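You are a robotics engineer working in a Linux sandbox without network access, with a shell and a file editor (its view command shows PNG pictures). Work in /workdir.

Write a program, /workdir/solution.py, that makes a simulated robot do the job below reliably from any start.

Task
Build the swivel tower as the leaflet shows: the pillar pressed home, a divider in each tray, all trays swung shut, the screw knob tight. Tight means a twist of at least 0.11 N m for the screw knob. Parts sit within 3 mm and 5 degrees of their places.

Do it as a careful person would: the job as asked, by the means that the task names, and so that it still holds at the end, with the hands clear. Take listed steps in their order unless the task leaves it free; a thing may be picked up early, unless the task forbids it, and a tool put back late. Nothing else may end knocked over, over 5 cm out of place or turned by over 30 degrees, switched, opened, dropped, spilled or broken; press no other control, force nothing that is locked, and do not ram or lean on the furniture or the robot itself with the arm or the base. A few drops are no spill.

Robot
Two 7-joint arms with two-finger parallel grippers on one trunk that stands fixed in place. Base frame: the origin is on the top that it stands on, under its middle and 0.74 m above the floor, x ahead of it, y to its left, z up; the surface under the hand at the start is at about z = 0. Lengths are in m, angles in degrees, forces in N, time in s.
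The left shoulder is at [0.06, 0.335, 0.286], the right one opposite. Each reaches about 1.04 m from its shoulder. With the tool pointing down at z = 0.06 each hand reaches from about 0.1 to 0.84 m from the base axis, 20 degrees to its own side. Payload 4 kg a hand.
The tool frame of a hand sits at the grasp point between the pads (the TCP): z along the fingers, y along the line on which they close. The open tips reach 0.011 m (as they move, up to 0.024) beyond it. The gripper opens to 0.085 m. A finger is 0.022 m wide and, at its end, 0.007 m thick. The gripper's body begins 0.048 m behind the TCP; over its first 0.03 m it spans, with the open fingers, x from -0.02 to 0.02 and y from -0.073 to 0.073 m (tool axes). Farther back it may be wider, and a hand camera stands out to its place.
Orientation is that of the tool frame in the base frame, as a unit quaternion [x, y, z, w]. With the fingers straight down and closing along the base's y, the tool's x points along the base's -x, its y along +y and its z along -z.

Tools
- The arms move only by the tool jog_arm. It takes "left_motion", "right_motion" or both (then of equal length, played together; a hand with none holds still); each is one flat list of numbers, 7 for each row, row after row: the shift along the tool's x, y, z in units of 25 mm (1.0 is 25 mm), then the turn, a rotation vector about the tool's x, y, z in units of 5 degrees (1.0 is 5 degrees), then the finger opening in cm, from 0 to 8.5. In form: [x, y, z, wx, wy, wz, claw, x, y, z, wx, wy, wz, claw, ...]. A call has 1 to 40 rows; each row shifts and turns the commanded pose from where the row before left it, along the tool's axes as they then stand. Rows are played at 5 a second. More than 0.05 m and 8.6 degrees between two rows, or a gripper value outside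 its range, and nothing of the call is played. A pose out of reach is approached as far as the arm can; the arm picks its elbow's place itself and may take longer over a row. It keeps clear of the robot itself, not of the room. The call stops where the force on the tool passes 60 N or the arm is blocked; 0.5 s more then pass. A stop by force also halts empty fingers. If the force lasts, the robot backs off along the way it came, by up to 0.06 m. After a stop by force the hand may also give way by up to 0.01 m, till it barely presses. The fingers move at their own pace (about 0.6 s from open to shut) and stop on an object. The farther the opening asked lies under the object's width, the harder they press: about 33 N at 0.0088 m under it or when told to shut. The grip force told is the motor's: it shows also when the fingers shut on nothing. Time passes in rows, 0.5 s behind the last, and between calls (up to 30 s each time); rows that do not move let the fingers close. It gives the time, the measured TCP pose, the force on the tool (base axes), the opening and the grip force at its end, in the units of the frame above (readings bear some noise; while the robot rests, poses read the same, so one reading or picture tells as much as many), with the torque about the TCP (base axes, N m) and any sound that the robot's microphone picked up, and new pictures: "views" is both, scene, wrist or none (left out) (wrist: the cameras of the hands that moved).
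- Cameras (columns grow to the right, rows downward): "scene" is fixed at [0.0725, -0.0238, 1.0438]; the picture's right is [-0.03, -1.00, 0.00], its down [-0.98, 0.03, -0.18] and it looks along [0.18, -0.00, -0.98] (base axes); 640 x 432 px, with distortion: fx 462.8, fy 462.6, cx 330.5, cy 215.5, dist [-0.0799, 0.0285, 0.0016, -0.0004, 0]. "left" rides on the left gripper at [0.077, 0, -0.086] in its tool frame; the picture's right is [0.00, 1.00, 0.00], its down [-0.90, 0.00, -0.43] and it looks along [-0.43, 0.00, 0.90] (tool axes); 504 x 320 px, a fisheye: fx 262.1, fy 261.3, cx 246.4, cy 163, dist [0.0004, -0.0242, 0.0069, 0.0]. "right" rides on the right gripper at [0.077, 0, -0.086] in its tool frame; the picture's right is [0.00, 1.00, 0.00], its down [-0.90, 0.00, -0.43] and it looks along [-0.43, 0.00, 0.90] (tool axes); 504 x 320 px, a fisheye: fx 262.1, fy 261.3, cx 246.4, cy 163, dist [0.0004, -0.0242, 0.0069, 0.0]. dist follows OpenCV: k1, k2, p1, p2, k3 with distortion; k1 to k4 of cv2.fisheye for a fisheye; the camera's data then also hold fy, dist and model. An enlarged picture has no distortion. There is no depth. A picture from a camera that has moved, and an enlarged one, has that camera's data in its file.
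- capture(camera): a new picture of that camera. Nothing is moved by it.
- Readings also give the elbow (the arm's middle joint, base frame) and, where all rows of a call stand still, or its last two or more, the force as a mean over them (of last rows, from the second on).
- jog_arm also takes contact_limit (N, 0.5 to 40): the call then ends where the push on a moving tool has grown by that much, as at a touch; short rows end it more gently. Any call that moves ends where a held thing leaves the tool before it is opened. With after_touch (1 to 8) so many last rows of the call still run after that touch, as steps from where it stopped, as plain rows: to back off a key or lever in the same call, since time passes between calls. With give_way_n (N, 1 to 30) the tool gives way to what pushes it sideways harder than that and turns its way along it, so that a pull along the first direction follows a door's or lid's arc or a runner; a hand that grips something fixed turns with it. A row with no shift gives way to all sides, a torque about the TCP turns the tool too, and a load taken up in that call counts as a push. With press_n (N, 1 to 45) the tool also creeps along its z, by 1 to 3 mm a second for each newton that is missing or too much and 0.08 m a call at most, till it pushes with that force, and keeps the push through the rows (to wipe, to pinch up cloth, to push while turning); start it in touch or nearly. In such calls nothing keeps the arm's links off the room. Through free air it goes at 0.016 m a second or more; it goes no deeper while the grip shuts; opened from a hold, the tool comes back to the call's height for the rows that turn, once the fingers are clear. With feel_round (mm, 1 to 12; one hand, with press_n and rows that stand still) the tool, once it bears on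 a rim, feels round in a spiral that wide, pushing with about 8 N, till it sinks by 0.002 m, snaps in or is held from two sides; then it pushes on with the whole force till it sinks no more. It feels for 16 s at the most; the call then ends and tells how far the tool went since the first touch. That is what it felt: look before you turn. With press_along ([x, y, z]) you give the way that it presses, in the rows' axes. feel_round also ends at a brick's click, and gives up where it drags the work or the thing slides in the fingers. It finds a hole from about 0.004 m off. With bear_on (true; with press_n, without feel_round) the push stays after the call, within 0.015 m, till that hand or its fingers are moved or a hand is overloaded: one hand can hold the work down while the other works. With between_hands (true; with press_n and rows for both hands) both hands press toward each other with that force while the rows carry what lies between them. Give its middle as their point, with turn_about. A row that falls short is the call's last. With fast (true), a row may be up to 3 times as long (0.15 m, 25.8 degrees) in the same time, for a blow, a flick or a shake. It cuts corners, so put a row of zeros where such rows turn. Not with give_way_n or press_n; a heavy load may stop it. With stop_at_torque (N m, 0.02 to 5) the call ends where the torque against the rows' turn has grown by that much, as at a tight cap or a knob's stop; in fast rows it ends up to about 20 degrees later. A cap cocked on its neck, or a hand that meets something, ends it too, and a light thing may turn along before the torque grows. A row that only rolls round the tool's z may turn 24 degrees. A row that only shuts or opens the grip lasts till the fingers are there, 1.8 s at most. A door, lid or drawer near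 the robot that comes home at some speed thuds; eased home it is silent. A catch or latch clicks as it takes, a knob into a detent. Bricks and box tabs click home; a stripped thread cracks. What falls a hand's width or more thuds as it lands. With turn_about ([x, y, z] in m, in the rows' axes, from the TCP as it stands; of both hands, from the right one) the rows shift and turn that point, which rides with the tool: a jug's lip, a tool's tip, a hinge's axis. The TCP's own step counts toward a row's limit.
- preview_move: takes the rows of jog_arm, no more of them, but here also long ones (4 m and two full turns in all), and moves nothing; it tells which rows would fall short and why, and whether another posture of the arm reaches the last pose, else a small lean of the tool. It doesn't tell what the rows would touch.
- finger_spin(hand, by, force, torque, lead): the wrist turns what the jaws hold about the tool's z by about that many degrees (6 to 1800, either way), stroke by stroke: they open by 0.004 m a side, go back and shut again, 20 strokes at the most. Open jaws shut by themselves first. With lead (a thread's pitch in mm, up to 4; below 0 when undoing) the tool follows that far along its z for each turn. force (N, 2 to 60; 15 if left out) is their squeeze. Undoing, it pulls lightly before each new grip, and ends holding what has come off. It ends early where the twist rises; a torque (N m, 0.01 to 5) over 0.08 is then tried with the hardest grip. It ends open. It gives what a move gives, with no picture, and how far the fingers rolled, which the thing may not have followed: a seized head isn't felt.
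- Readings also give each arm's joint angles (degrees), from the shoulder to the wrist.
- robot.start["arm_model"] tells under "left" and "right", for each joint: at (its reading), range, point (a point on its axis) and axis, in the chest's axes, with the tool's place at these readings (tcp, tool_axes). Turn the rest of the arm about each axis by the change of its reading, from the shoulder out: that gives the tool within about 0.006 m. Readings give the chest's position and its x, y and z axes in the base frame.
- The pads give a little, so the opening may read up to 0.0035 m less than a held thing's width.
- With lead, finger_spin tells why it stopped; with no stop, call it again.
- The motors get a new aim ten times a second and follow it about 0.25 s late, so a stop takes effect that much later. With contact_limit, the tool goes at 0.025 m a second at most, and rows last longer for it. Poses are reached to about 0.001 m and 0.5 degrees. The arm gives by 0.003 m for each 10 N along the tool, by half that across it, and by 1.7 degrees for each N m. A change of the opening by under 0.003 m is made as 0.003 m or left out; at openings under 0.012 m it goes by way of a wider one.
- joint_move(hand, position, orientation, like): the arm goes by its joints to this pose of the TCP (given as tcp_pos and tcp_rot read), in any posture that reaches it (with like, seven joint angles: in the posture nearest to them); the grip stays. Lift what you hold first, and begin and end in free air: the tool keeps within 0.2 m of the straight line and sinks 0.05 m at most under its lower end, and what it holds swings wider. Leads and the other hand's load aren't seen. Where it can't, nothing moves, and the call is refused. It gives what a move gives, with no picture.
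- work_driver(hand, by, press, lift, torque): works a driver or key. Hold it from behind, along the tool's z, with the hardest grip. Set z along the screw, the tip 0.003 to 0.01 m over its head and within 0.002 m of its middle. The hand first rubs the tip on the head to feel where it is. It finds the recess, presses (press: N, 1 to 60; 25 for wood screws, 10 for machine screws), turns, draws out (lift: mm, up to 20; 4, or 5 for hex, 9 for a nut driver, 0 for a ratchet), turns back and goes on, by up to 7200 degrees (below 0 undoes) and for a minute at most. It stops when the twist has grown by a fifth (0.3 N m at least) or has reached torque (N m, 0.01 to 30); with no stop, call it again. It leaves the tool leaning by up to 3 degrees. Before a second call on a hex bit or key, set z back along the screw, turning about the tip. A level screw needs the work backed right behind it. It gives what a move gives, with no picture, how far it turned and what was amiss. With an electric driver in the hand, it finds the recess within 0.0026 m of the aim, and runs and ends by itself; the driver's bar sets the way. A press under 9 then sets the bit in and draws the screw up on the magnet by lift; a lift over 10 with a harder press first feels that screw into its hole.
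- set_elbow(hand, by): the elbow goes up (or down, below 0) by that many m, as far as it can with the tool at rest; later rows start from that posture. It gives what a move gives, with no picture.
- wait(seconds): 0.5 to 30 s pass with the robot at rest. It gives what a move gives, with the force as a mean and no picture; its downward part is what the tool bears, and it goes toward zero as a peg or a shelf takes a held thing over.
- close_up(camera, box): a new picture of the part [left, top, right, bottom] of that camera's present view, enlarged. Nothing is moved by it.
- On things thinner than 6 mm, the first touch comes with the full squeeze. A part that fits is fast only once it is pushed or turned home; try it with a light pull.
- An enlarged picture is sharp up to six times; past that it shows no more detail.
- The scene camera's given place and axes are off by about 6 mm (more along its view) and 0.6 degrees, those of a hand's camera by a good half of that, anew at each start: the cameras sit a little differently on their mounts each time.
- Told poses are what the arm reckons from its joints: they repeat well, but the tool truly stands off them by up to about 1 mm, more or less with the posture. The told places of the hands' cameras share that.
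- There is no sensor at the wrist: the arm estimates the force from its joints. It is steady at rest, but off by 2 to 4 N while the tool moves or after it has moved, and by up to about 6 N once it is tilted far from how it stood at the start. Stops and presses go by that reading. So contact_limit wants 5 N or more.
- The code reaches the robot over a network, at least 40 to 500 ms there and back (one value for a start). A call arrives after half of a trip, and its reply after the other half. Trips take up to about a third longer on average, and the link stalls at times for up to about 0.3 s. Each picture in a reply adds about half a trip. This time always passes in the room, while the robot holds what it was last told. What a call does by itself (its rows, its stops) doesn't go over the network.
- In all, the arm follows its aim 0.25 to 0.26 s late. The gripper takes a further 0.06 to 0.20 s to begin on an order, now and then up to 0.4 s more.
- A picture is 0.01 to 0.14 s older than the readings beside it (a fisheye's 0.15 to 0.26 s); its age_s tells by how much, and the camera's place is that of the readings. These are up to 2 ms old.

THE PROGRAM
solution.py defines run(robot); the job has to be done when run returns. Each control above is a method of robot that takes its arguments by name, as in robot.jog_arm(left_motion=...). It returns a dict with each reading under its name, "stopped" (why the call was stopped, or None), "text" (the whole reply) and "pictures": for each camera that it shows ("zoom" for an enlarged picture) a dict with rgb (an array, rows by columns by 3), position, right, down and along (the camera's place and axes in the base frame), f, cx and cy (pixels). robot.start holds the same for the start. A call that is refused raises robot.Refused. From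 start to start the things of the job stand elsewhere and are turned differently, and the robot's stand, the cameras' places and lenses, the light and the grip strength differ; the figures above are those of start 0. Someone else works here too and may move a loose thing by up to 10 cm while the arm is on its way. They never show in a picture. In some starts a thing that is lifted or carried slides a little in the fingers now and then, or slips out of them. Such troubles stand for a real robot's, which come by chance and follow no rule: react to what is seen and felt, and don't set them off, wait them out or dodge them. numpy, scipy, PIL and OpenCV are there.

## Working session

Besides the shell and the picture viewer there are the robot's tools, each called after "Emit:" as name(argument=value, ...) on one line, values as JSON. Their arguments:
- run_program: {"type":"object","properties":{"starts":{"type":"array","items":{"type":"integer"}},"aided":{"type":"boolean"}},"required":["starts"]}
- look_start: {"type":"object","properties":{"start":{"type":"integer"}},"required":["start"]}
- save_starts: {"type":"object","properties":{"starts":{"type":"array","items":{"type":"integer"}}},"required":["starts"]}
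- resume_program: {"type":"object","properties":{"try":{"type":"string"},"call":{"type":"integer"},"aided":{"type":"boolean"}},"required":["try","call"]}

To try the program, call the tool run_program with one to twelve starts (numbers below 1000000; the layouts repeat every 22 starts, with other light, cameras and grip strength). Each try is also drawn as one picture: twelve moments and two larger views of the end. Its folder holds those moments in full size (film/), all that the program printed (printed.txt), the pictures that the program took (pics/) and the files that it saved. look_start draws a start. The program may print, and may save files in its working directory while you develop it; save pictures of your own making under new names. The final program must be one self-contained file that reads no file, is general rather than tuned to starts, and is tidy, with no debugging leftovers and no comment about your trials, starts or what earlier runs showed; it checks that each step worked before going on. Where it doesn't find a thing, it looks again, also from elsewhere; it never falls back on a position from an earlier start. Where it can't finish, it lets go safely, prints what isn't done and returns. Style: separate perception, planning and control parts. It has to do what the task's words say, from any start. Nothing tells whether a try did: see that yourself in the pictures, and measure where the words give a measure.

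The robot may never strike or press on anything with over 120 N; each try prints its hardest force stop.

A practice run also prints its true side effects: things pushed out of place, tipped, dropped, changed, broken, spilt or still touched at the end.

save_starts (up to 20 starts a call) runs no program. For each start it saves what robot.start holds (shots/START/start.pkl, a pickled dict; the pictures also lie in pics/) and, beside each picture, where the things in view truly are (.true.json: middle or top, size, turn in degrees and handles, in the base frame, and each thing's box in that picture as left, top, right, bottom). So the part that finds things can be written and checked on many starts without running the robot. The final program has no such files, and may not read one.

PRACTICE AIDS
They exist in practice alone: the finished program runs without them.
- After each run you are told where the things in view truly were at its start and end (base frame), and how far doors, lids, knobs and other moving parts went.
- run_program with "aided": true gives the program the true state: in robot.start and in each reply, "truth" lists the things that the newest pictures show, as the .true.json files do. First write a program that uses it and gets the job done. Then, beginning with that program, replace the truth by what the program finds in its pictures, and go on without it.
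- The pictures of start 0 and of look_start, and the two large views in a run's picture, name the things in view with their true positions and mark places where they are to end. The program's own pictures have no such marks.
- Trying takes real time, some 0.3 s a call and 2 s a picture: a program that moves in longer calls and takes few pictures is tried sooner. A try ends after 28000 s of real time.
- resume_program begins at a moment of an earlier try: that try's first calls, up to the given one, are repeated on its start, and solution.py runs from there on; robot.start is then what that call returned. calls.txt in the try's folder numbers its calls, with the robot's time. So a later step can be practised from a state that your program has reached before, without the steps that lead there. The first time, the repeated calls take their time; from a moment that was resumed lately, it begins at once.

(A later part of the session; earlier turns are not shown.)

```bash
cd /workdir; sed -n 420,720p src/30_perception*
```

```text
        """The rack; its dividers tell its place best, as its outline half matches a slot away."""
        found = (self.settle(RACK, pose)
                 for pose in self.plan(28).peaks(SLOT_LINES, range(0, 180, 6), 3))
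        return next((body for score, body in found if score > 0.45), None)

    def pillar(self):
        """The pillar on its stand; the pose is that of the stand."""
        shape = assembly([Body(STAND, shift()), Body(PILLAR, shift(z=STAND_TOP))])
        return self.best([self.settle(shape, pose, 8)
                          for pose in self.plan(6).peaks(STAND_OUTLINE, range(0, 90, 10), 8)], 0.35)

    def knob(self):
        found = []
        for pose in self.plan(15).peaks(arc(14, 15, spacing=2), [0], 10):
            score, body = self.settle(KNOB, pose, 0)
            hue, saturation = hue_of(body, self.views, arc(10, 19, spacing=2))
            if has_colour("knob", hue, saturation):
                found.append((score * np.exp(-(wrap(hue - 5) / 24) ** 4), body))
        return self.best(found, 0.3)


class Heap:
    """The edges that some views show at all heights of a region, to find a fallen part in."""
    CELL, LEVEL, LEVELS, BORDER, WAYS = 2 * Plan.CELL, 8 * MM, 24, 20, 8

    def __init__(self, views, region, solids):
        self.views, self.solids, self.corner = views, solids, np.r_[region[0], 0]
        fields = [Plan(views, level * self.LEVEL, region, solids).field
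                  for level in range(self.LEVELS)]
        self.edges = []    # for each direction, the strength of the edges by level, y and x
        for angle in np.arange(self.WAYS) * 2 * np.pi / self.WAYS:
            along = np.float32([np.cos(angle), np.sin(angle)])
            maps = np.clip([cv2.dilate(field @ along, None)[::2, ::2] for field in fields], 0, 1)
            self.edges.append(np.pad(np.int16(255 * maps), ((0, 0), *[[self.BORDER] * 2] * 2)))

    @staticmethod
    def attitudes(looks):
        """Poses on the table that bring each side of a part to the top."""
        for tilt in range(0, 91 if looks.spin == 180 else 181, 18):
            count = max(1, 2 * round(looks.spin * np.sin(np.radians(tilt)) / 40))
            for spin in np.arange(count) * looks.spin / count:
                pose = turn_y(tilt) @ turn_z(spin) @ inv(looks.shape.middle())
                yield shift(z=-place(pose, looks.shape.skin())[:, 2].min()) @ pose

    def peaks(self, looks, attitude, top):
        """The best scores and poses of a part in one attitude that rests no higher than `top`."""
        eye = place(inv(attitude), (0, 0, 0.4))
        samples = looks.shape.samples(eye)
        samples = samples[~np.any([s.hides(eye, samples[:, :3]) for s in looks.shape.solids], 0)
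                          & (abs(samples[:, 3:6] @ attitude[2, :3]) < 0.8)]
        count = min(len(samples), 48)
        samples = np.vstack([samples[np.arange(count) * len(samples) // count], *looks.voids])
        points, along = place(attitude, samples[:, :3]), samples[:, 3:6] @ attitude[:3, :3].T
        levels = np.rint(points[:, 2] / self.LEVEL).astype(int).clip(0)
        yaws = np.linspace(0, 360, int(900 * norm(points[:, :2], axis=1).max()), endpoint=False)
        size = np.array(self.edges[0].shape) - [levels.max(), 2 * self.BORDER, 2 * self.BORDER]
        size[0] = min(size[0], top / self.LEVEL + 2)
        scores = np.zeros((len(yaws), *size), np.int16)
        for score, yaw in zip(scores, yaws):
            cells = np.rint(place(turn_z(yaw), points) / self.CELL).astype(int) + self.BORDER
            ways = (np.arctan2(along[:, 1], along[:, 0]) / np.pi + yaw / 180) * self.WAYS
            for k, ((x, y, _), z, way) in enumerate(zip(cells, levels, ways)):
                edges = self.edges[round(way) % self.WAYS]
                edges = edges[z:z + size[0], y:y + size[1], x:x + size[2]]
                score += edges if k < count else -edges
        best = scores.max((0, 1))
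        tops = np.argwhere(best == cv2.dilate(best, np.ones((7, 7))))
        for y, x in tops[np.argsort(-best[tuple(tops.T)])[:5]]:
            yaw, z = np.unravel_index(scores[..., y, x].argmax(), scores.shape[:2])
            spot = self.corner + [x * self.CELL, y * self.CELL, z * self.LEVEL]
            yield best[y, x] / count, shift(*spot) @ turn_z(yaws[yaw]) @ attitude

    def guesses(self, name, shape, top, known):
        """Where a part may lie, the likeliest first; `known` are the places of its like."""
        looks, pivot, bodies = LOOKS[shape], shape.middle(), []
        peaks = [peak for pose in self.attitudes(looks) for peak in self.peaks(looks, pose, top)]
        for _, pose in sorted(peaks, key=lambda peak: -peak[0]):
            body = Body(looks.shape, pose, pivot)
            if (len(bodies) < 50 and rests(body, self.solids, 10 * MM)
                    and all(norm((body.frame - other @ pivot)[:3, 3]) > 0.012 for other in known)
                    and shows_colour(name, body, looks, self.views, self.solids)):
                refine([body], self.views, (5, 5, 5, 10, 10, 10), self.solids,
                       doubts=(3, 2, 1.2, 0.7, 0.4))
                bodies.append(body)
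        return sorted((body for body in bodies if rests(body, self.solids, 6 * MM)),
                      key=lambda body: -evidence(body, self.views, self.solids))


def rests(body, solids, leeway):
    """Whether a body lies on the table or on some solids, give or take a leeway."""
    points = np.vstack([solid.surface(8 * MM) for solid in body.solids()])
    lowest = points[:, 2].min()
    return lowest > -leeway and min(lowest, clearance(points, solids)) < leeway


def shows_colour(name, body, looks, views, solids):
    """Whether a body has its part's colour; one that is seen edge on is given the benefit."""
    hue, saturation = hue_of(body, views, looks.patches, [*solids, *body.solids()])
    return hue is None or has_colour(name, hue, saturation)


def evidence(body, views, solids):
    """How surely views show a body: the more of its outline they bear out, the surer."""
    found = [np.zeros(1)]
    for trace in traces_of(body, views, solids):
        blur = trace.blur(0.4 * MM)
        trace.scan(2 * blur.max())
        found.append(trace.nearest(blur)[1] - 0.35)
    found = np.concatenate(found)
    return found.sum() / np.sqrt(len(found))


class Scene:
    """Where the things of the job are: loose ones on the table, built ones on the foot."""

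    def __init__(self):
        self.foot = None      # the pose of the tower
        self.fixed = {}       # the stand and the rack
        self.loose = {}
        self.built = {}       # with poses in the tower's frame, in the order of building

    def tower(self, but=None, bare=False):
        """The foot with what is built on it, as one body; a bare one shows foot and pillar only."""
        parts = [body for name, body in self.built.items() if name != but]
        layers = [body for body in parts if body.shape in (TRAY, LID) and not bare]
        shown = [Body(FOOT, shift()), *(body for body in parts if body.shape is PILLAR)]
        shown += layers[-1:]
        return Body(assembly(shown, [body for body in parts if body not in shown]), self.foot)

    def track(self, view, solids=(), turns=(0,)):
        """Finds the tower a little off its noted place, perhaps turned round its rod."""
        shape, solids = self.tower().shape, [*solids, *self.on_table()]
        guesses = [Body(shape, self.foot @ swung(angle)) for angle in turns]
        self.foot = levelled(max(guesses, key=lambda g: fit_on_table(g, [view], solids, 6, 5)).pose)

    def refit(self, views, solids, pivot):
        """Fits the tower closely at a point, then its top tray; gives the views' agreement."""
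        base, solids = self.tower(bare=True), solids + self.on_table()
        base.pose, base.pivot = levelled(self.foot), shift(*pivot)
        refine([base], views, (2, 2, 1, 0.25, 0.25, 2), solids, doubts=(1, 0.6, 0.4, 0.25, 0.2))
        self.foot = levelled(base.frame, base.frame[2, 3]) @ inv(base.pivot)
        name = self.open_tray()
        if name:
            noted = self.built[name].pose
            tray = Body(TRAY, self.foot @ swung(yaw_of(noted), noted[2, 3]), ROD)
            others = solids + self.tower(name).solids()
            search(tray, views, (0, 0, 0, 0, 0, 6), others, ticks=25)
            refine([tray], views[-1:], (0.7, 0.7, 0.5, 0, 0, 2), others)
            self.built[name].pose = levelled(inv(self.foot) @ tray.pose, noted[2, 3])
        return agreement(base, views, solids, 0.1)

    def seat(self, step):
        """Where a part belongs; a divider goes where its tray has swung to."""
        if step.kind.shape is DIVIDER:
            return self.foot @ self.built[self.open_tray()].pose @ shift(z=TRAY_FLOOR)
        return self.foot @ step.seat

    def on_table(self, but=None):
        """The solids of all that is not in the tower."""
        bodies = [body for name, body in {**self.fixed, **self.loose}.items() if name != but]
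        return [solid for body in bodies for solid in body.solids()]

    def solids(self, but=None):
        return self.on_table(but) + ([] if self.foot is None else self.tower(but).solids())

    def guesses(self, name, shape, views, near, reach):
        """Where some views may show a part that lies anyhow within `reach` of a place."""
        layers = [body.pose[2, 3] + TRAY_HEIGHT for body in self.built.values()]
        known = [body.pose for body in self.loose.values() if body.shape is shape]
        heap = Heap(views, [near[:2, 3] - reach, near[:2, 3] + reach], self.solids())
        return heap.guesses(name, shape, max(layers, default=0.039), known)

    def open_tray(self):
        """The name of the top tray, unless there is none or the lid is on it."""
        layers = [name for name, body in self.built.items() if body.shape in (TRAY, LID)]
        return layers[-1] if layers and layers[-1] in TRAY_HUES else None

    def set_rack(self, rack, names):
        """Notes the rack, with its y toward the stand, and the named dividers in its slots."""
        toward = place(inv(rack.pose), self.fixed["stand"].pose[:3, 3])
        rack.pose = rack.pose @ turn_z(0 if toward[1] > 0 else 180)
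        self.fixed["rack"] = rack
        for slot, name in enumerate(names):
            self.loose[name] = Body(DIVIDER, rack.pose @ shift(0, (2 - slot) * SLOT_PITCH, SLOT_FLOOR))

    def bench(self):
        """The frame of the work place: at the stand, and turned like the rack."""
        return shift(*self.fixed["stand"].pose[:3, 3]) @ turn_z(yaw_of(self.fixed["rack"].pose))


def calibrate_on_pads(pictures, eye, mount, gap):
    """Pins a hand camera's mount by where its pictures show the pads; `eye` is its told pose."""
    views = [View(picture, mount) for picture in pictures]
    for view in views:
        view.told = eye
    pads = Body(pad_outline(gap), shift())
    search(pads, views, (9, 9, 9, 0, 0, 0), ticks=19)
    refine([pads], views, (3, 3, 3, 0.3, 0.3, 0.3))
    if agreement(pads, views) > 0.5:
        mount.pin(inv(eye)[:3, 3], pads.pose[:3, 3] @ eye[:3, :3])


def fit_on_table(body, views, solids, span=6, turning=4):
    """Fits a body that stands level within `span` mm of its pose; gives the views' agreement."""
    search(body, views, (span, span, 0, 0, 0, turning), solids, ticks=13)
    refine([body], views, (3, 3, 0.5, 0.2, 0.2, turning), solids)
    return agreement(body, views, solids, 0.12)


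def fit_turnable(body, views, solids):
    """Fits a tray or the lid: first its middle, then its turn."""
    fit_on_table(body, views, solids, 7, 0)
    ears = body.shape.marks()
    turned = [Body(ears, body.pose @ turn_z(angle)) for angle in (0, -12, 12, -24, 24)]
    best = max(turned, key=lambda guess: fit_on_table(guess, views, solids, 0, 7))
    body.pose = body.pose @ turn_z(yaw_of(inv(body.pose) @ best.pose))
    refine([body], views, (3, 3, 0.5, 0.2, 0.2, 4), solids)
    return min(agreement(body, views, solids, 0.12),
               agreement(Body(ears, body.pose), views, solids, 0.12) + 0.1)


def fit_in_tower(body, views, solids):
    """Fits a part that may sit a little high, askew or turned on the tower."""
    turning, tipping = 8 * (body.shape in (TRAY, LID)), 2 * (body.shape is not KNOB)
    search(body, views, (3, 3, 3, 0, 0, turning), solids, ticks=7)
    refine([body], views, (2, 2, 1.5, tipping, tipping, turning), solids,
           doubts=(1.5, 1, 0.7, 0.4, 0.25))
    return agreement(body, views, solids, 0.1)


def fit_divider(body, view, solids, span):
    """Fits a divider within `span` (mm and degrees) of its pose; gives its flute's contrast."""
    start, coarse = body.frame, np.array([1, 0.6, 1, 1, 2, 0.8])
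    likely = in_metres((3, 6, 1.5, 1, 1.5, 3))
    for span, ticks in ((span, coarse), (np.minimum(span, coarse), coarse / 4)):
        axes = [np.linspace(-s, s, 2 * int(np.ceil(s / tick)) + 1) for s, tick in zip(span, ticks)]
        steps = in_metres(list(itertools.product(*axes)))
        contrast = flute_contrast(body, view, solids, steps)
        far = np.log1p(((steps + step_between(start, body.frame)) / likely) ** 2).sum(1)
        best = np.argmax((contrast + 0.01) * (1 - 0.05 * far))
        body.step(steps[best])
    return contrast[best]


def fit_in_hand(body, view):
    """Fits a part whose pivot lies between the pads, where it may have slid and swung."""
    if body.shape is DIVIDER:
        view = View(view.picture, view.mount)    # the top edge shows between the fingers
        return fit_divider(body, view, [], (6, 2.4, 4, 0, 10, 0)) > 0.14
    across, along = (0, 2.4, 0, 3, 0, 3), (5, 0, 3, 0, 9, 0)
    orders, freedom = ([], [across, along], [along, across], [along]), (2, 0.8, 1.5, 1.5, 2.5, 2)
    if body.shape is KNOB:
        orders, freedom = ([(4, 2.4, 0, 0, 0, 0)],), (2, 0.8, 0.2, 0, 0, 0)
    guesses = [Body(body.shape, body.pose, body.pivot) for _ in orders]
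    for guess, order in zip(guesses, orders):
        for span in order:
            search(guess, [view], span, ticks=17)
        for doubts in ((2, 1.5, 1.0, 0.6), (1.0, 0.7, 0.5, 0.3, 0.2)):
            if body.shape in (TRAY, LID):
                marks = Body(body.shape.marks(), guess.pose)
                search(marks, [view], (0, 0, 0, 0, 0, 7), ticks=29)
                guess.pose = marks.pose
            refine([guess], [view], freedom, doubts=doubts)
    body.pose = max(guesses, key=lambda guess: agreement(guess, [view], [], 0.08)).pose
    return agreement(body, [view], [], 0.08) > 0.4


def has_fallen(pose):
    return tilt_of(pose) > 2


def fit_stray(name, shape, poses, views, solids):
    """Fits a part that lies anyhow to close views, from the best of some poses; None if it fails."""
    looks = LOOKS[shape]
    guesses = [Body(looks.shape, pose, shape.middle()) for pose in poses]
    freedom = (4, 4, 4, 6, 6, 6) if len(views) > 1 else (2, 2, 2, 3, 3, 3)
    for guess in guesses:
        refine([guess], views, freedom, solids, doubts=(2, 1.4, 1, 0.7, 0.5, 0.3))
    body = max(guesses, key=lambda guess: evidence(guess, views, solids))
    seen = agreement(body, views, solids, 0.12) > 0.45
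    if shape is DIVIDER and len(views) > 1:
        flips = [body.frame @ turn_y(angle) @ inv(body.pivot) for angle in (0, 180)]
        if abs(body.pose[2, 2]) < 0.8:
            body.pose = max(flips, key=lambda pose: evidence(Body(CUT_CORNERS, pose), views, solids))
        else:
            body.pose = max(flips, key=lambda pose: pose[2, 2])
            seen = max(fit_divider(Body(DIVIDER, body.pose), view, solids, (4, 1.8, 0, 0, 0, 1.6))
                       for view in views) > 0.2
    if seen and shows_colour(name, body, looks, views, solids):
        return Body(shape, body.pose)
    return None


def tidied(body):
    """A found part, set level if it nearly is; a round one is turned so that its y lies level."""
    pose = body.pose
    if tilt_of(pose) < 5:
        pose = levelled(pose, pose[2, 3] * (pose[2, 3] > 3 * MM))
    elif LOOKS[body.shape].spin == 0:
        pose = pose @ turn([0, 0, np.arctan2(pose[2, 1], pose[2, 0])])
    return Body(body.shape, pose)
```

```bash
cd /workdir; sed -n 1,380p src/60_job*
```

```text
# ======================================================================================
# The job
# ======================================================================================

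@dataclass
class Hold:
    """A part in a hand."""
    arm: Arm
    shape: Shape
    grip: Grip          # as it was planned
    tool: np.ndarray    # the tool's pose in the part's frame, as last measured
    failures: int = 0

    @property
    def body(self):
        return Body(self.shape, self.arm.pose @ inv(self.tool))


class Job:
    """Works through the leaflet, looking before and checking after each step."""
    ATTEMPTS = 10
    CARRY = STUD_TOP + 25 * MM    # above this height a part is clear of the tower
    SETTLE = 4.5 * MM             # fingers may meet what a part lies on this far above their goal
    THREAD_ANGLE = 360 * (THREAD_START - THREAD_END) / THREAD_PITCH
    DITHER = ((0, 0), (0, 0), (0, 0), (1, 0), (-1, 0), (0, 1), (0, -1))    # mm, fit after fit

    def __init__(self, robot):
        self.robot, self.steps = robot, leaflet()
        self.arms = {side: Arm(robot, side) for side in ("left", "right")}
        self.planner = Planner({side: arm.chain for side, arm in self.arms.items()})
        self.scene, self.hold, self.working = Scene(), None, None
        self.step, self.dither, self.troubles = self.steps[0], None, (Trouble, robot.Refused)
        self.last_seen, self.pressed, self.screwed = {}, False, 0.0

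    def run(self):
        try:
            self.survey()
            for step in self.steps:
                self.persist(step, self.add)
            self.persist(self.steps[-1], self.tighten)
            print("The tower is built.")
        except self.troubles as trouble:
            missing = [step.name for step in self.steps if step.name not in self.scene.built]
            print(f"Stopped, as {trouble}. Not done: {', '.join([*missing, 'tightening'])}.")
        self.withdraw()

    def persist(self, step, action):
        """Tries an action until it works, backing off after each failure."""
        self.step, self.dither, self.planner.shunned = step, itertools.cycle(self.DITHER), []
        for _ in range(self.ATTEMPTS):
            try:
                return action(step)
            except self.troubles as trouble:
                print(f"{step.name}: {trouble}")
            with contextlib.suppress(*self.troubles):
                self.back_off(step)
        raise Trouble(f"the {step.name} would not go into its place")

    def add(self, step):
        """Adds a part to the tower."""
        if self.hold and (self.hold.failures > 1 or self.hold.grip not in step.kind.grips):
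            self.put_away(step)
        if not self.hold:
            self.fetch(step)
        if self.hold:
            self.fit(step, self.align(step) @ spot_at(*next(self.dither), 0))
            if not self.look_at_seat(step):
                raise Trouble("it is not seen in its place")
        if step.name not in self.scene.built:
            raise Trouble("it does not sit right")

    # Finding things -------------------------------------------------------------------

    def survey(self):
        """Looks over the bench with both hands, and learns how their cameras sit."""
        arms = list(self.arms.values())
        views = [arm.view(arm.lens) for arm in arms]
        paths, way = {}, {arm: np.copysign(1, arm.chain.roll(arm.pose)) for arm in arms}
        for arm in arms:
            out = np.array([0.31, arm.pose[1, 3]]) - arm.chain.shoulder[:2]
            out[0] = max(out[0], np.sqrt(max(0.3 ** 2 - out[1] ** 2, 0)))
            spot = arm.chain.upright([*arm.chain.shoulder[:2] + out, 0.37], 120 * way[arm])
            paths[arm] = glide(arm.aim, spot)
        for _ in range(3):
            follow_together(self.robot, paths)
            views += [arm.glance() for arm in arms]
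            paths = {arm: [arm.aim @ turn_z(-way[arm] * angle) for angle in range(20, 121, 20)]
                     for arm in arms}
        for arm in arms:
            pictures = [view.picture for view in views if view.mount is arm.mount]
            calibrate_on_pads(pictures, arm.eye, arm.mount, arm.gap)
        sides = [view.pose[1, 3] for view in views]
        region, mounts = [(-0.06, min(sides) - 0.25), (0.72, max(sides) + 0.35)], [a.mount for a in arms]
        refine(Finder(views, region).rims(), views, (6, 6, 0, 0, 0, 0), mounts=mounts,
               doubts=(3, 2, 1.2, 0.7, 0.4))
        finder, scene = Finder(views, region), self.scene
        middle = shift(0.35, np.mean(sides))
        found = {name: finder.find(name) or self.look_for(name, middle)
                 for name in ("foot", "pillar", "rack")}
        scene.foot, stand = found["foot"].pose, found["pillar"].pose
        scene.fixed["stand"] = Body(STAND, stand)
        scene.loose["pillar"] = Body(PILLAR, stand @ shift(z=STAND_TOP))
        scene.set_rack(found["rack"], [s.name for s in self.steps if s.kind is DIVIDER_KIND])
        self.planner.set_bench(scene.bench())
        for step in self.steps:
            self.last_seen[step.name] = middle
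            body = step.name not in scene.loose and finder.find(step.name)
            if body:
                scene.loose[step.name] = body

    def recognise(self, name, views, near, reach):
        """A thing that some views show within `reach` of a place, or None."""
        solids = self.scene.solids(name) if name != "foot" else self.scene.on_table()
        region = [near[:2, 3] - reach - 0.07, near[:2, 3] + reach + 0.07]
        finder = Finder(views, region, solids + self.load())
        if name == "foot" and self.scene.foot is not None:
            return finder.foot(self.scene.tower().shape)
        return finder.find(name)

    def outlooks(self, near):
        """One place after another with the views from there, starting near a given place."""
        spots = [shift(x, y) for x in (0.22, 0.33, 0.44) for y in np.arange(-0.7, 0.8, 0.05)]
        visited = []
        for spot in sorted(spots, key=lambda spot: apart(spot, near)):
            if len(visited) < 6 and all(apart(spot, other) > 0.17 for other in visited):
                views = self.look_round(spot)
                if views:
                    visited.append(spot)
                    yield spot, views

    def look_round(self, spot, points=None):
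        """Views from above a place with the hand rolled three ways; of some points, close ones."""
        point = np.clip(spot[0, 3], 0.22, 0.44), spot[1, 3], 0.32
        arms = [self.hold.arm] if self.hold else self.arms.values()
        arm = min(arms, key=lambda arm: arm.chain.strain(arm.chain.upright(point, 0))
                  + 0.5 * (arm is not self.working))
        way, views = np.copysign(1, arm.chain.roll(arm.pose)), []
        for roll in (110, 0, -110):
            route = self.route(arm, arm.chain.upright(point, way * roll))
            if route:
                self.take(arm, route)
                views.append(arm.glance() if points is None else arm.close_up(points, 20))
        return views

    def look_for(self, name, near):
        """Looks for the foot, the stand or the rack."""
        for spot, views in self.outlooks(near):
            body = self.recognise(name, views, spot, 0.22)
            if body:
                return body
        raise Trouble(f"the {name} is nowhere to be seen")

    def search(self, step):
        """Finds a part however it lies, starting where it was last seen."""
        name, shape, scene = step.name, step.kind.shape, self.scene
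        if (self.working and apart(self.working.pose, scene.seat(step)) < 0.06
                and apart(self.last_seen[name], scene.seat(step)) < 0.015
                and self.look_at_seat(step)):
            return
        for spot, views in self.outlooks(self.last_seen[name]):
            visited = []
            for guess in scene.guesses(name, shape, views, spot, 0.19):
                if len(visited) < 4 and all(apart(guess.frame, other) > 0.035 for other in visited):
                    visited.append(guess.frame)
                    close = self.look_round(guess.frame, guess.skin())
                    more = scene.guesses(name, shape, close, guess.frame, 0.09) if close else []
                    poses = [body.pose for body in (guess, *more[:8])]
                    body = close and fit_stray(name, shape, poses, close, scene.solids())
                    if body:
                        return self.note(step, tidied(body))
        raise Trouble("it is nowhere to be seen")

    def note(self, step, body):
        """Notes a part as built if it sits in its place, and else as loose."""
        scene = self.scene
        offs = (inv(scene.foot @ step.seat @ turn_z(angle)) @ body.pose for angle in step.kind.turns)
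        off = min(offs, key=lambda off: abs(yaw_of(off)))
        if (self.pressed and norm(off[:3, 3]) < step.kind.leeway and tilt_of(off) < 3.5
                and abs(yaw_of(off)) < 8):
            angle = yaw_of(off) if step.kind is TRAY_KIND else 0
            scene.built[step.name] = Body(body.shape, swung(angle) @ step.seat)
            scene.loose.pop(step.name, None)
        else:
            scene.loose[step.name] = body

    def look_again(self, arm, step):
        """Finds a part anew from just above it; tells whether it is about where it was."""
        name, before = step.name, self.scene.loose.pop(step.name)
        self.last_seen[name] = before.pose
        body, solids = Body(before.shape, before.pose), self.scene.solids()
        view = arm.close_up(before.skin(), 25)
        if has_fallen(body.pose):
            there = body = fit_stray(name, body.shape, [body.pose], [view], solids)
        elif step.kind is DIVIDER_KIND:
            there = fit_divider(body, view, solids, (4, 9, 0, 0, 0, 2.4)) > 0.25
        elif step.kind.turns == ANY_TURN:
            there = fit_on_table(body, [view], solids, 7, 0) > 0.5
        else:
            there = fit_turnable(body, [view], solids) > 0.6
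        if not there:
            movable = step.kind in (TRAY_KIND, LID_KIND, KNOB_KIND) and not has_fallen(before.pose)
            body = movable and self.recognise(name, [arm.glance()], before.pose, 0.11)
        if body:
            self.scene.loose[name] = body
        return there and abs(yaw_of(inv(before.pose) @ body.pose)) < 8

    # Getting about --------------------------------------------------------------------

    def load(self):
        """The solids of the part that is held."""
        return self.hold.body.solids() if self.hold else []

    def postures(self):
        return {side: (arm.joints, arm.aim) for side, arm in self.arms.items()}

    def obstacles(self, arm):
        """The things on the table, and the other hand if that holds a part."""
        if self.hold and self.hold.arm is not arm:
            return self.scene.solids() + self.load() + hand_at(self.hold.arm.pose, self.hold.arm.gap)
        return self.scene.solids()

    def route(self, arm, pose, dip=0.0):
        hold = self.hold
        load = place(inv(hold.tool), hold.shape.skin()) if hold and hold.arm is arm else ()
        return self.planner.route(arm.side, arm.joints, arm.aim, pose, self.obstacles(arm), load, dip)

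    def take(self, arm, route):
        self.make_room(arm, route.balls, 0.02)
        self.working = arm
        arm.take(route)

    def travel(self, arm, *poses, dip=0.0):
        """Goes to the first of some poses to which there is a free way."""
        route = next(filter(None, (self.route(arm, pose, dip) for pose in poses)), None)
        if route is None:
            raise Trouble(f"the {arm.side} arm has no free way")
        self.take(arm, route)

    def make_room(self, arm, balls, margin):
        """Moves the other arm away if it is idle and near the room that this one needs."""
        other = self.arms[opposite(arm.side)]
        if ball_gap(balls, other.balls()) < margin:
            idle = not (self.hold and self.hold.arm is other)
            route = idle and self.planner.parking(other.side, other.joints, other.aim,
                                                  self.obstacles(other), balls, arm.balls())
            if route:
                other.take(route)
            elif ball_gap(balls, other.balls()) < 0:
                raise Trouble(f"the {other.side} arm cannot get out of the way")

    def watch(self, arm, pose, body):
        """Goes to the pose near a given one from which the camera sees the most of a body."""
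        load = [solid.moved(inv(arm.pose)) for solid in self.load()]
        site = Site(pose, self.scene.solids(), 0)

        def loss(spot):
            camera = arm.camera(spot)
            eye = place(inv(body.pose), camera.pose[:3, 3])
            points = place(body.pose, body.shape.samples(eye)[:, :3])
            seen = camera.visible(points, body.solids() + [solid.moved(spot) for solid in load])
            return (apart(spot, pose) - seen.mean()
                    + 0.05 * min(self.planner.effort(arm.side, site, spot, arm.gap), 20))

        back, aside = (unit(pose[:3, k] * [-1, -1, 0]) for k in (0, 1))
        spots = sorted((shift(*x * back + y * aside) @ pose
                        for x in (0, 0.035, 0.07) for y in (0, 0.04, -0.04)), key=loss)
        self.travel(arm, *spots[:3], pose)

    # Fetching a part ------------------------------------------------------------------

    def seat_site(self, step):
        return Site(self.scene.seat(step), self.scene.solids(step.name), step.lift)

    def plan(self, step):
        """How to take a part, and whether it can go straight to its seat in that grip."""
        kind, planner, arms, seat = step.kind, self.planner, self.postures(), self.seat_site(step)
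        pose = self.scene.loose[step.name].pose
        source = Site(shift(z=self.SETTLE * has_fallen(pose)) @ pose, seat.things, planner.HOVER)
        fitting = [] if kind is KNOB_KIND and has_fallen(pose) else kind.grips
        direct = planner.transfer(kind, source, seat, arms, planner.picks(source, arms, fitting))
        if direct and (direct.cost < 4 or kind in (PILLAR_KIND, DIVIDER_KIND)):
            return direct, True
        picks = planner.picks(source, arms, kind.grips + kind.spare)
        cost, first = planner.relay(kind, source, planner.stops(kind, seat.things, seat, arms), arms,
                                    [pick for pick in picks if pick.grip.lean < 60])
        if direct and direct.cost < cost + 1:
            return direct, True
        first = first or planner.transfer(kind, source, None, arms, picks)
        if first is None:
            del self.scene.loose[step.name]
            self.last_seen[step.name] = pose
            raise Trouble("no hand can get at it")
        return first, False

    def fetch(self, step):
        """Takes a part in a grip that suits its seat, unless it turns out to sit there."""
        for _ in range(6):
            if step.name not in self.scene.loose:
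                self.search(step)
            if step.name in self.scene.built:
                return
            transfer, direct = self.plan(step)
            arm, grip = self.arms[transfer.side], transfer.grip
            self.make_room(arm, transfer.balls, 0.09)
            arm.claw = grip.opening
            low = self.scene.loose[step.name].pose @ grip.pose
            self.travel(arm, shift(z=self.planner.HOVER) @ low, dip=self.planner.HOVER)
            if self.look_again(arm, step):
                self.pick_up(arm, step, grip)
                if direct:
                    return
                self.put_away(step)
        raise Trouble("it keeps getting away")

    def close_on(self, arm, body, grip, way):
        """Closes a hand on a part, coming in against a direction; gives the hold."""
        goal = body.pose @ grip.pose
        arm.move(shift(*0.022 * way) @ goal)
        if arm.reach(goal) and norm((arm.pose - goal)[:3, 3]) > self.SETTLE:
            self.planner.shunned.append(goal)
            raise Trouble("the fingers met something on their way")
        arm.set_jaws(0)
        if not arm.holds(grip):
            self.planner.shunned.append(goal)
            raise Trouble(f"the fingers closed to {arm.gap / MM:.1f} mm")
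        return Hold(arm, body.shape, grip, inv(body.pose) @ arm.aim)

    def pick_up(self, arm, step, grip):
        body = self.scene.loose[step.name]
        self.hold = self.close_on(arm, body, grip, way_out(body.pose @ grip.pose))
        del self.scene.loose[step.name]
        on_tower = apart(body.pose, self.scene.foot) < 0.06
        arm.reach(shift(z=max(0.016, on_tower * (step.entry - body.pose[2, 3]))) @ arm.aim)
        arm.rise(0.03)
        self.check_hold()

    def check_hold(self):
        if not self.hold.arm.holds(self.hold.grip):
            raise Trouble("it is not held as it should be")

    def measure_hold(self, step, *points):
        """Looks closely at the held part; gives its pose, or None, and the view."""
        hold = self.hold
        shape = hold.shape if hold.grip in step.kind.grips else LOOKS[hold.shape].shape
        pivot = hold.tool @ shift(z=finger_reach(hold.grip.width) - 5 * MM)
        body = Body(shape, hold.body.pose, pivot)
        view = hold.arm.close_up(np.vstack([body.skin(), *points]))
        return body.pose if fit_in_hand(body, view) else None, view

    def update_hold(self, step):
        """Notes how the held part sits in the fingers now, if that shows; gives that grip."""
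        hold, pose = self.hold, self.measure_hold(step)[0]
        if pose is not None:
            hold.tool = inv(pose) @ hold.arm.pose
        return replace(hold.grip, pose=hold.tool)

    def put_away(self, step, passes=3):
        """Stands the held part on the table, if need be after passing it from hand to hand.

        Where that cannot be done, the part is laid down as it is.
        """
        kind, planner, things = step.kind, self.planner, self.scene.solids()
        stops = planner.stops(kind, things, self.seat_site(step), self.postures())
        while True:
            side, grip = self.hold.arm.side, self.update_hold(step)
            poses = planner.landings(kind, side, grip, stops)[:10]
            way = (not poses and passes > 0 and self.hold.failures < 3
                   and planner.handover(kind, side, grip, stops, self.postures(), things))
            if not way:
                return self.set_down(step, poses + planner.layings(kind, side, grip, things))
            self.hand_over(step, way)
            passes -= 1

    def hand_over(self, step, way):
        """Passes the held part to the other hand."""
        hold, giver, taker = self.hold, self.hold.arm, self.arms[way.side]
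        back = shift(z=-self.planner.STANDOFF)
        self.travel(giver, way.target @ hold.tool)
```

```bash
cd /workdir; sed -n 380,671p src/60_job*; cat src/50_control*
```

```text
        self.travel(giver, way.target @ hold.tool)
        taker.claw = way.grip.opening
        self.travel(taker, way.target @ way.grip.pose @ back)
        self.update_hold(step)
        try:
            self.hold = self.close_on(taker, hold.body, way.grip, -taker.aim[:3, 2])
        finally:
            idle, grip = (taker, way.grip) if self.hold is hold else (giver, hold.grip)
            idle.set_jaws(grip.opening)
            idle.move(idle.aim @ back, 0.02)
        self.check_hold()
        self.make_room(taker, taker.balls(), 0.12)

    def set_down(self, step, poses):
        """Puts the held part down at the first of some poses to which there is a free way."""
        hold, arm = self.hold, self.hold.arm
        self.travel(arm, *(shift(z=0.03) @ pose @ hold.tool for pose in poses), dip=0.03)
        pose = shift(z=-0.03) @ arm.aim @ inv(hold.tool)
        arm.reach(shift(z=-MM) @ pose @ hold.tool, 4 * MM)
        self.release(step)
        self.scene.loose[step.name] = tidied(Body(hold.shape, pose))

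    def release(self, step):
        hold = self.hold
        self.last_seen[step.name], self.hold = hold.body.pose, None
        hold.arm.set_jaws(hold.grip.width + 9 * MM)
        hold.arm.rise(0.03, 0.01)

    # Fitting a part -------------------------------------------------------------------

    def over_seat(self, step):
        """The tool's pose with the held part on its seat, turned as is easiest."""
        arm, site = self.hold.arm, self.seat_site(step)
        poses = [site.pose @ turn_z(angle) @ self.hold.tool for angle in step.kind.turns]
        roll, weight = (-75, 1 / 60) if step.kind is KNOB_KIND else (arm.chain.roll(arm.aim), 1 / 600)
        efforts = [self.planner.effort(arm.side, site, pose, self.hold.grip.opening)
                   + weight * abs(arm.chain.roll(pose) - roll) for pose in poses]
        if min(efforts) == np.inf:
            self.put_away(step)
            raise Trouble("its place is out of reach with this grip")
        return poses[int(np.argmin(efforts))]

    def sight_tower(self, step):
        """Brings the held part above the tower and finds the tower there; gives the view."""
        arm, scene = self.hold.arm, self.scene
        for _ in range(3):
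            high = shift(z=self.CARRY - step.seat[2, 3]) @ self.over_seat(step)
            self.watch(arm, high, scene.tower())
            self.check_hold()
            view, noted = arm.glance(), scene.foot
            view.cover += self.load()
            scene.track(view)
            if scene.refit([view], [], (0, 0, 0.05)) > 0.42:
                return view
            scene.foot = noted
            moved = self.recognise("foot", [view], noted, 0.11) or self.look_for("foot", noted)
            scene.foot = levelled(moved.pose)
        raise Trouble("the tower is not plainly seen")

    def has_tipped(self, step):
        """Whether the held part has been tipped in the fingers by what it met."""
        pose = self.measure_hold(step)[0]
        return pose is None or tilt_of(self.hold.tool @ inv(self.hold.arm.pose) @ pose) > 3

    def align(self, step):
        """Measures the held part against the tower; gives the tool's pose that seats it."""
        hold, arm, scene = self.hold, self.hold.arm, self.scene
        overview = self.sight_tower(step)
        seat = self.over_seat(step)
        spin = inv(scene.seat(step)) @ seat @ inv(hold.tool)
        self.travel(arm, shift(z=step.lift + 3 * MM) @ seat, dip=step.lift + 3 * MM)
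        pose, view = self.measure_hold(step, place(scene.seat(step), (0, 0, step.lift - 0.015)))
        if pose is None:
            raise Trouble("it is not plainly seen in the hand")
        hold.tool = inv(pose) @ arm.pose
        view.cover += self.load()
        scene.refit([overview, view], [], (*step.seat[:2, 3], step.entry))
        return scene.seat(step) @ spin @ hold.tool

    def fit(self, step, seat):
        """Brings the held part to its seat; `seat` is the tool's pose there."""
        {PILLAR_KIND: self.press_pillar, TRAY_KIND: self.thread_tray, LID_KIND: self.lower_lid,
         DIVIDER_KIND: self.slot_divider, KNOB_KIND: self.start_knob}[step.kind](step, seat)

    @staticmethod
    def poise(arm, pose):
        """Holds the tool as exactly as can be at a pose in free air."""
        arm.move(pose)
        if norm(arm.aim[:3, 3] - pose[:3, 3]) > 0.3 * MM:
            arm.move(pose)

    def short_of(self, seat):
        """How far the tool stands above a pose."""
        return self.hold.arm.pose[2, 3] - seat[2, 3]

    def press_pillar(self, step, seat):
        arm = self.hold.arm
        self.poise(arm, shift(z=step.lift - 3 * MM) @ seat)
        arm.heard = ""
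        arm.reach(shift(z=-MM) @ seat, 3 * MM)
        if self.short_of(seat) > 6 * MM:
            arm.press(20, 1, feel_round=4)
        for force in (26, 36):
            if "snap" not in arm.heard and self.short_of(seat) < 6 * MM:
                arm.press(force, 2.4)
        if "snap" not in arm.heard and self.short_of(seat) > 0:
            raise Trouble("it did not snap home")
        self.pressed = True
        self.release(step)

    def thread_tray(self, step, seat):
        """Lowers a tray down the rod, a little open, and swings it shut."""
        arm, frame = self.hold.arm, seat @ inv(self.hold.tool)

        def at(angle, height):
            return frame @ swung(angle, height) @ self.hold.tool

        self.poise(arm, at(5, step.lift - 3 * MM))
        caught = arm.reach(at(5, ROD_SHOULDER - 13 * MM - step.seat[2, 3]), 3 * MM)
        if caught or self.has_tipped(step):
            raise Trouble("its sleeve caught on the rod")
        if arm.reach(at(5, MM)) and self.short_of(seat) > 3 * MM:
            raise Trouble("it stuck on the rod")
        arm.feel([at(angle, MM) for angle in (4, 3, 2, 1, 0)])
        self.release(step)

    def slot_divider(self, step, seat):
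        """Puts a divider in with one end first, and swings its tray shut by it."""
        arm, site = self.hold.arm, self.seat_site(step)
        held = inv(site.pose) @ seat

        def at(x, z, tilt=0):
            return site.pose @ shift(x * MM, 0, z * MM) @ turn_y(tilt) @ held

        end = min((-1, 1), key=lambda end: 0.4 * end
                  + self.planner.crowding(at(0, 21, 4 * end), arm.gap, site.things))
        self.poise(arm, at(-1.8 * end, 27, 4 * end))
        way = [(-1.8, 24, 4), (-1.8, 21, 4), (-1.8, 21, 4), (0.9, 21, 4), (0.9, 21, 4),
               (0.9, 19.5, 2), (0.6, 17, 0), *((0, z, 0) for z in (14, 11, 8, 5, 2.5, 0.5))]
        touched = arm.feel([at(x * end, z, tilt * end) for x, z, tilt in way])
        if touched and self.short_of(seat) < 16 * MM:
            touched = arm.reach(at(0, 0.5), 2.5 * MM)
        if (touched and self.short_of(seat) > 3 * MM) or self.has_tipped(step):
            raise Trouble("it met something above its place")
        shut = self.scene.foot @ swung(-0.4) @ step.seat @ shift(-0.7 * MM, 0, 0.5 * MM) @ held
        arm.reach(shut, MM)
        self.release(step)

    def lower_lid(self, step, seat):
        arm = self.hold.arm
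        self.poise(arm, shift(z=step.lift - 3 * MM) @ seat)
        touched = arm.reach(shift(z=-0.5 * MM) @ seat, 2.5 * MM)
        if (touched and self.short_of(seat) > 3 * MM) or self.has_tipped(step):
            raise Trouble("it met something above its place")
        self.release(step)

    def start_knob(self, step, seat):
        """Sets the knob on its thread and gives it a first turn."""
        arm = self.hold.arm
        self.poise(arm, shift(z=step.lift - 3 * MM) @ seat)
        arm.reach(shift(z=-2 * MM) @ seat, 2 * MM)
        if self.short_of(seat) > 1.6 * MM:
            arm.press(8, 1, feel_round=3)
        if self.short_of(seat) > 1.6 * MM:
            raise Trouble("it did not go onto its thread")
        angle = self.roll_range(arm)[1] - arm.chain.roll(arm.pose)
        self.screwed += angle
        try:
            arm.twist(levelled(arm.pose @ inv(self.hold.tool)), angle, 6)
        finally:
            self.release(step)

    def look_at_seat(self, step):
        """Looks for a part at its seat from the hand above it; tells whether it shows there."""
        arm, scene = self.working, self.scene
        left = yaw_of(inv(scene.seat(step)) @ self.last_seen[step.name])
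        spin = turn_z(min(step.kind.turns, key=lambda angle: abs(wrap(angle - left))))
        high = raised(shift(z=0.02) @ arm.aim, self.CARRY + 0.02)
        for roll in (0, 60, -60):
            body = Body(step.kind.shape, scene.seat(step) @ spin)
            if step.name in scene.built or (roll and not self.route(arm, high @ turn_z(roll))):
                continue
            self.watch(arm, high @ turn_z(roll), body)
            view = arm.close_up(np.vstack([body.skin(), scene.tower().skin()]))
            scene.track(view, body.solids(), (0, -8) if step.kind is KNOB_KIND else (0,))
            scene.refit([view], body.solids(), step.seat[:3, 3])
            body.pose, solids = scene.seat(step) @ spin, scene.tower().solids()
            if step.kind is DIVIDER_KIND:
                there = fit_divider(body, view, solids, (2, 3, 4, 0, 0, 4.8)) > 0.25
            else:
                there = fit_in_tower(body, [view], solids) > 0.45
            if there:
                self.note(step, body)
        return step.name in scene.built or step.name in scene.loose

    # Tightening the knob --------------------------------------------------------------

    def roll_range(self, arm):
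        """How far the tool can roll each way over the knob; makes room for that."""
        *ends, balls = self.planner.roll_range(arm.side, arm.joints, arm.aim, TURNING_GRIP.opening,
                                               self.scene.solids("knob"))
        self.make_room(arm, balls, 0.02)
        return ends

    def over_knob(self, arm, roll, height=0.0):
        """The tool's pose round the knob, as far as that has been screwed down."""
        level = max(THREAD_START - THREAD_PITCH * self.screwed / 360, THREAD_END)
        seat = self.scene.foot @ ROD @ shift(z=level + height)
        return arm.chain.upright((seat @ TURNING_GRIP.pose)[:3, 3], roll)

    def tighten(self, step):
        """Screws the knob down until the tower gives way, or the fingers slip in two grips."""
        if step.name not in self.scene.built:
            self.add(step)
        arm, firm = self.working, 0
        arm.claw = TURNING_GRIP.opening
        self.travel(arm, *(self.over_knob(arm, roll, 0.03) for roll in (0, -60, 60)), dip=0.03)
        arm.move(self.over_knob(arm, arm.chain.roll(arm.aim), 6 * MM))
        first, last = self.roll_range(arm)
        while firm < 1:
            if self.screwed > 1.6 * self.THREAD_ANGLE or last - first < 40:
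                raise Trouble("it does not get tight")
            arm.roll_to(first)
            self.poise(arm, self.over_knob(arm, first))
            arm.set_jaws(0)
            if arm.gap < 12 * MM:
                del self.scene.built[step.name]
                self.screwed = 0.0
            if not arm.holds(TURNING_GRIP):
                raise Trouble(f"the fingers closed to {arm.gap / MM:.1f} mm")
            sign = self.stroke(arm, last)
            firm = sign and firm + sign
            arm.set_jaws(TURNING_GRIP.width + 12 * MM)
            arm.rise(9 * MM)

    def stroke(self, arm, last):
        """Turns the knob up to a roll, by small steps near the thread's end.

        The hand presses down, which keeps the tower still against twice the twist that is asked
        for.  Gives 1 if the tower turned all the same, and a half if the fingers slipped and sank
        or the wrist felt a hard twist, which may have other causes than a tight knob.
        """
        scene = self.scene
        arm.press(12, 1.2)
        while (room := last - arm.chain.roll(arm.pose)) > 12:
            angle = min(room, max(self.THREAD_ANGLE - 50 - self.screwed, 16))
            start, noted = arm.pose, scene.foot
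            stopped = arm.twist(levelled(start), angle, 12)
            self.screwed += arm.chain.roll(arm.pose) - arm.chain.roll(start)
            scene.track(arm.glance(), turns=range(0, -33, -8))
            print(f"stroke {angle:.0f} {self.screwed:.0f} sunk {(start[2, 3] - arm.pose[2, 3])/MM:.1f} tower {yaw_of(inv(noted) @ scene.foot):.1f} {stopped}")
            if yaw_of(inv(noted) @ scene.foot) < -3.5:
                return 1
            if stopped or start[2, 3] - arm.pose[2, 3] > (1.5 + angle / 120) * MM:
                return 0.5
        return 0

    # When something goes wrong --------------------------------------------------------

    def back_off(self, step):
        """Lifts the working hand clear, with the part if it still has it."""
        hold = self.hold
        arm = hold.arm if hold else self.working
        if arm is None:
            return
        arm.play([arm.aim] * 2)
        if hold and arm.gap > 0.4 * hold.grip.width:
            hold.failures += 1
            height = self.CARRY - hold.body.pose[2, 3]
        else:
            if hold:
                self.last_seen[step.name], self.hold = hold.body.pose, None
            arm.set_jaws(max(arm.claw, arm.gap + 12 * MM if arm.claw == 0 else 0))
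            height = min(0.05, self.CARRY + 0.05 - arm.pose[2, 3])
        if height > 0:
            arm.reach(shift(z=min(height, 0.03)) @ arm.aim)
            arm.rise(max(height - 0.03, 0))

    def withdraw(self):
        """Puts down what is held and takes the hands clear."""
        try:
            if self.hold:
                self.put_away(self.step, passes=0)
            for arm in self.arms.values():
                if arm.aim[2, 3] < 0.26:
                    arm.move(raised(arm.aim, 0.26))
        except self.troubles as trouble:
            print(f"While withdrawing: {trouble}")


def run(robot):
    Job(robot).run()


# ======================================================================================
# Control
# ======================================================================================

class Arm:
    """One arm with its gripper and its camera."""
    WIDE, TOUCH, HARDEST_TWIST = 85 * MM, 7, 0.4

    def __init__(self, robot, side):
        self.robot, self.side = robot, side
        start = robot.start
        chest = shift(*start["chest position"])
        chest[:3, :3] = np.array(start["chest axes"]).T
        self.chain, self.heard = Chain(start["arm_model"][side], chest), ""
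        self.read(start)
        self.aim, self.claw = self.pose, self.WIDE
        self.lens, self.mount = start["pictures"][side], Mount(3.5 * MM, 0.35)
        self.eye = inv(self.pose) @ told_pose(self.lens)

    def read(self, reply):
        side = self.side
        self.pose = shift(*reply[f"{side}_tcp_pos"])
        self.pose[:3, :3] = Rotation.from_quat(reply[f"{side}_tcp_rot"]).as_matrix()
        self.joints, self.gap = np.radians(reply[f"{side}_joint angles"]), reply[f"{side}_finger_gap"]
        self.elbow = np.array(reply[f"{side}_elbow"])
        self.heard += str(reply.get("heard", ""))
        return reply

    def balls(self):
        return self.chain.balls([self.pose], self.elbow[None])

    def rows(self, poses):
        """The flat list of rows that leads from the present aim through some poses."""
        steps = np.array([step_between(a, b) for a, b in zip([self.aim, *poses], poses)])
        return np.c_[steps[:, :3] / 0.025, np.degrees(steps[:, 3:]) / 5,
                     np.full(len(poses), self.claw * 100)].ravel().tolist()

    def note(self, reply, aim):
        """Takes in the reply to rows that led to `aim`; tells why they fell short, if they did."""
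        self.read(reply)
        short = reply["stopped"] or ("out of reach" if "out of reach" in reply["text"] else None)
        self.aim = self.pose if short else aim
        return short

    def play(self, poses, **options):
        """Plays rows through some poses; gives the last reply and why they fell short, if so."""
        for first in range(0, len(poses), 40):
            part = poses[first:first + 40]
            reply = self.robot.jog_arm(**{f"{self.side}_motion": self.rows(part)}, **options)
            short = self.note(reply, part[-1])
            if short:
                break
        return reply, short

    def trim(self):
        """In free air the tool rests within a step of its aim, which keeps the aim known."""
        off = np.clip(self.aim[:3, 3] - self.pose[:3, 3], -0.65 * MM, 0.65 * MM)
        twist = np.clip(rotation_vector(self.aim @ inv(self.pose)), -0.005, 0.005)
        self.aim = turn(twist) @ self.pose
        self.aim[:3, 3] = self.pose[:3, 3] + off

    def follow(self, poses):
        """Goes through free air and comes to rest."""
        short = self.play([*poses, poses[-1]])[1]
        if short:
            raise Trouble(f"the {self.side} arm fell short: {short}")
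        self.trim()

    def take(self, route):
        for way, joints in route.legs:
            if joints is None:
                self.follow(way)
            else:
                self.swing(way, joints)

    def swing(self, pose, joints):
        """Goes to a pose by the joints."""
        try:
            reply = self.robot.joint_move(
                hand=self.side, position=pose[:3, 3].tolist(), like=np.degrees(joints).tolist(),
                orientation=Rotation.from_matrix(pose[:3, :3]).as_quat().tolist())
        except self.robot.Refused:
            self.chain.refused.append(joints)
            raise
        short = self.note(reply, pose)
        if short:
            raise Trouble(f"the {self.side} arm fell short: {short}")
        self.trim()
        self.move(pose)

    def move(self, pose, step=0.048):
        self.follow(glide(self.aim, pose, step))

    def rise(self, height, step=0.02):
        self.move(shift(z=height) @ self.aim, step)

    def feel(self, poses):
        """Goes through poses as far as the way is free; tells whether it touched something."""
        short = self.play(poses, contact_limit=self.TOUCH)[1]
        if short and "force" not in short:
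            raise Trouble(f"the {self.side} arm fell short: {short}")
        return bool(short)

    def reach(self, pose, step=5 * MM):
        return self.feel(glide(self.aim, pose, step, 2))

    def press(self, force, seconds, **options):
        """Pushes straight down with a force."""
        along = (-self.pose[2, :3]).tolist()
        self.play([self.aim] * round(5 * seconds), press_n=force, press_along=along, **options)
        self.aim = self.pose

    def set_jaws(self, opening):
        self.claw = opening
        self.play([self.aim])

    def holds(self, grip):
        return self.claw == 0 and abs(self.gap - grip.width) < max(0.15 * grip.width, 2.2 * MM)

    def twist(self, axis, angle, force):
        """Presses down and turns clockwise round an upright axis; tells if the torque stopped it."""
        angles = np.linspace(0, angle, int(np.ceil(angle / 8)) + 1)
        poses = [axis @ turn_z(-angle) @ inv(axis) @ self.aim for angle in (0, *angles)]
        short = self.play(poses, press_n=force, stop_at_torque=self.HARDEST_TWIST)[1]
        self.aim = self.pose
        if short and "torque" not in short:
            raise Trouble(f"the {self.side} arm fell short: {short}")
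        return bool(short)

    def roll_to(self, roll):
        """Rolls the tool on the spot, the way that the last joint allows."""
        angle = roll - self.chain.roll(self.aim)
        shares = np.linspace(0, 1, int(abs(angle) / 20) + 2)[1:]
        self.follow([self.aim @ turn_z(share * angle) for share in shares])

    def camera(self, pose):
        """The hand's camera as it would stand with the tool at a pose."""
        return Camera(self.lens, pose @ self.eye, self.mount, hand_at(pose, self.gap))

    def view(self, picture):
        return View(picture, self.mount, hand_at(self.pose, self.gap))

    def glance(self):
        return self.view(self.robot.capture(camera=self.side)["pictures"][self.side])

    def close_up(self, points, margin=12):
        """An enlarged view of some points."""
        camera = self.camera(self.pose)
        pixels = np.clip(camera.project(points)[0], 0, camera.size)
        middle = (pixels.min(0) + pixels.max(0)) / 2
        half = np.maximum(np.ptp(pixels, axis=0) / 2 + margin, 42)
        corners = np.clip([middle - half, middle + half], 0, camera.size).astype(int)
        reply = self.robot.close_up(camera=self.side, box=corners.ravel().tolist())
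        return self.view(reply["pictures"]["zoom"])


def follow_together(robot, paths):
    """Plays a path for each of both arms at the same time and brings them to rest."""
    count = max(len(poses) for poses in paths.values()) + 1
    paths = {arm: poses + poses[-1:] * (count - len(poses)) for arm, poses in paths.items()}
    for first in range(0, count, 40):
        parts = {arm: poses[first:first + 40] for arm, poses in paths.items()}
        reply = robot.jog_arm(**{f"{arm.side}_motion": arm.rows(part) for arm, part in parts.items()})
        if any([arm.note(reply, part[-1]) for arm, part in parts.items()]):
            return
    for arm in paths:
        arm.trim()
```

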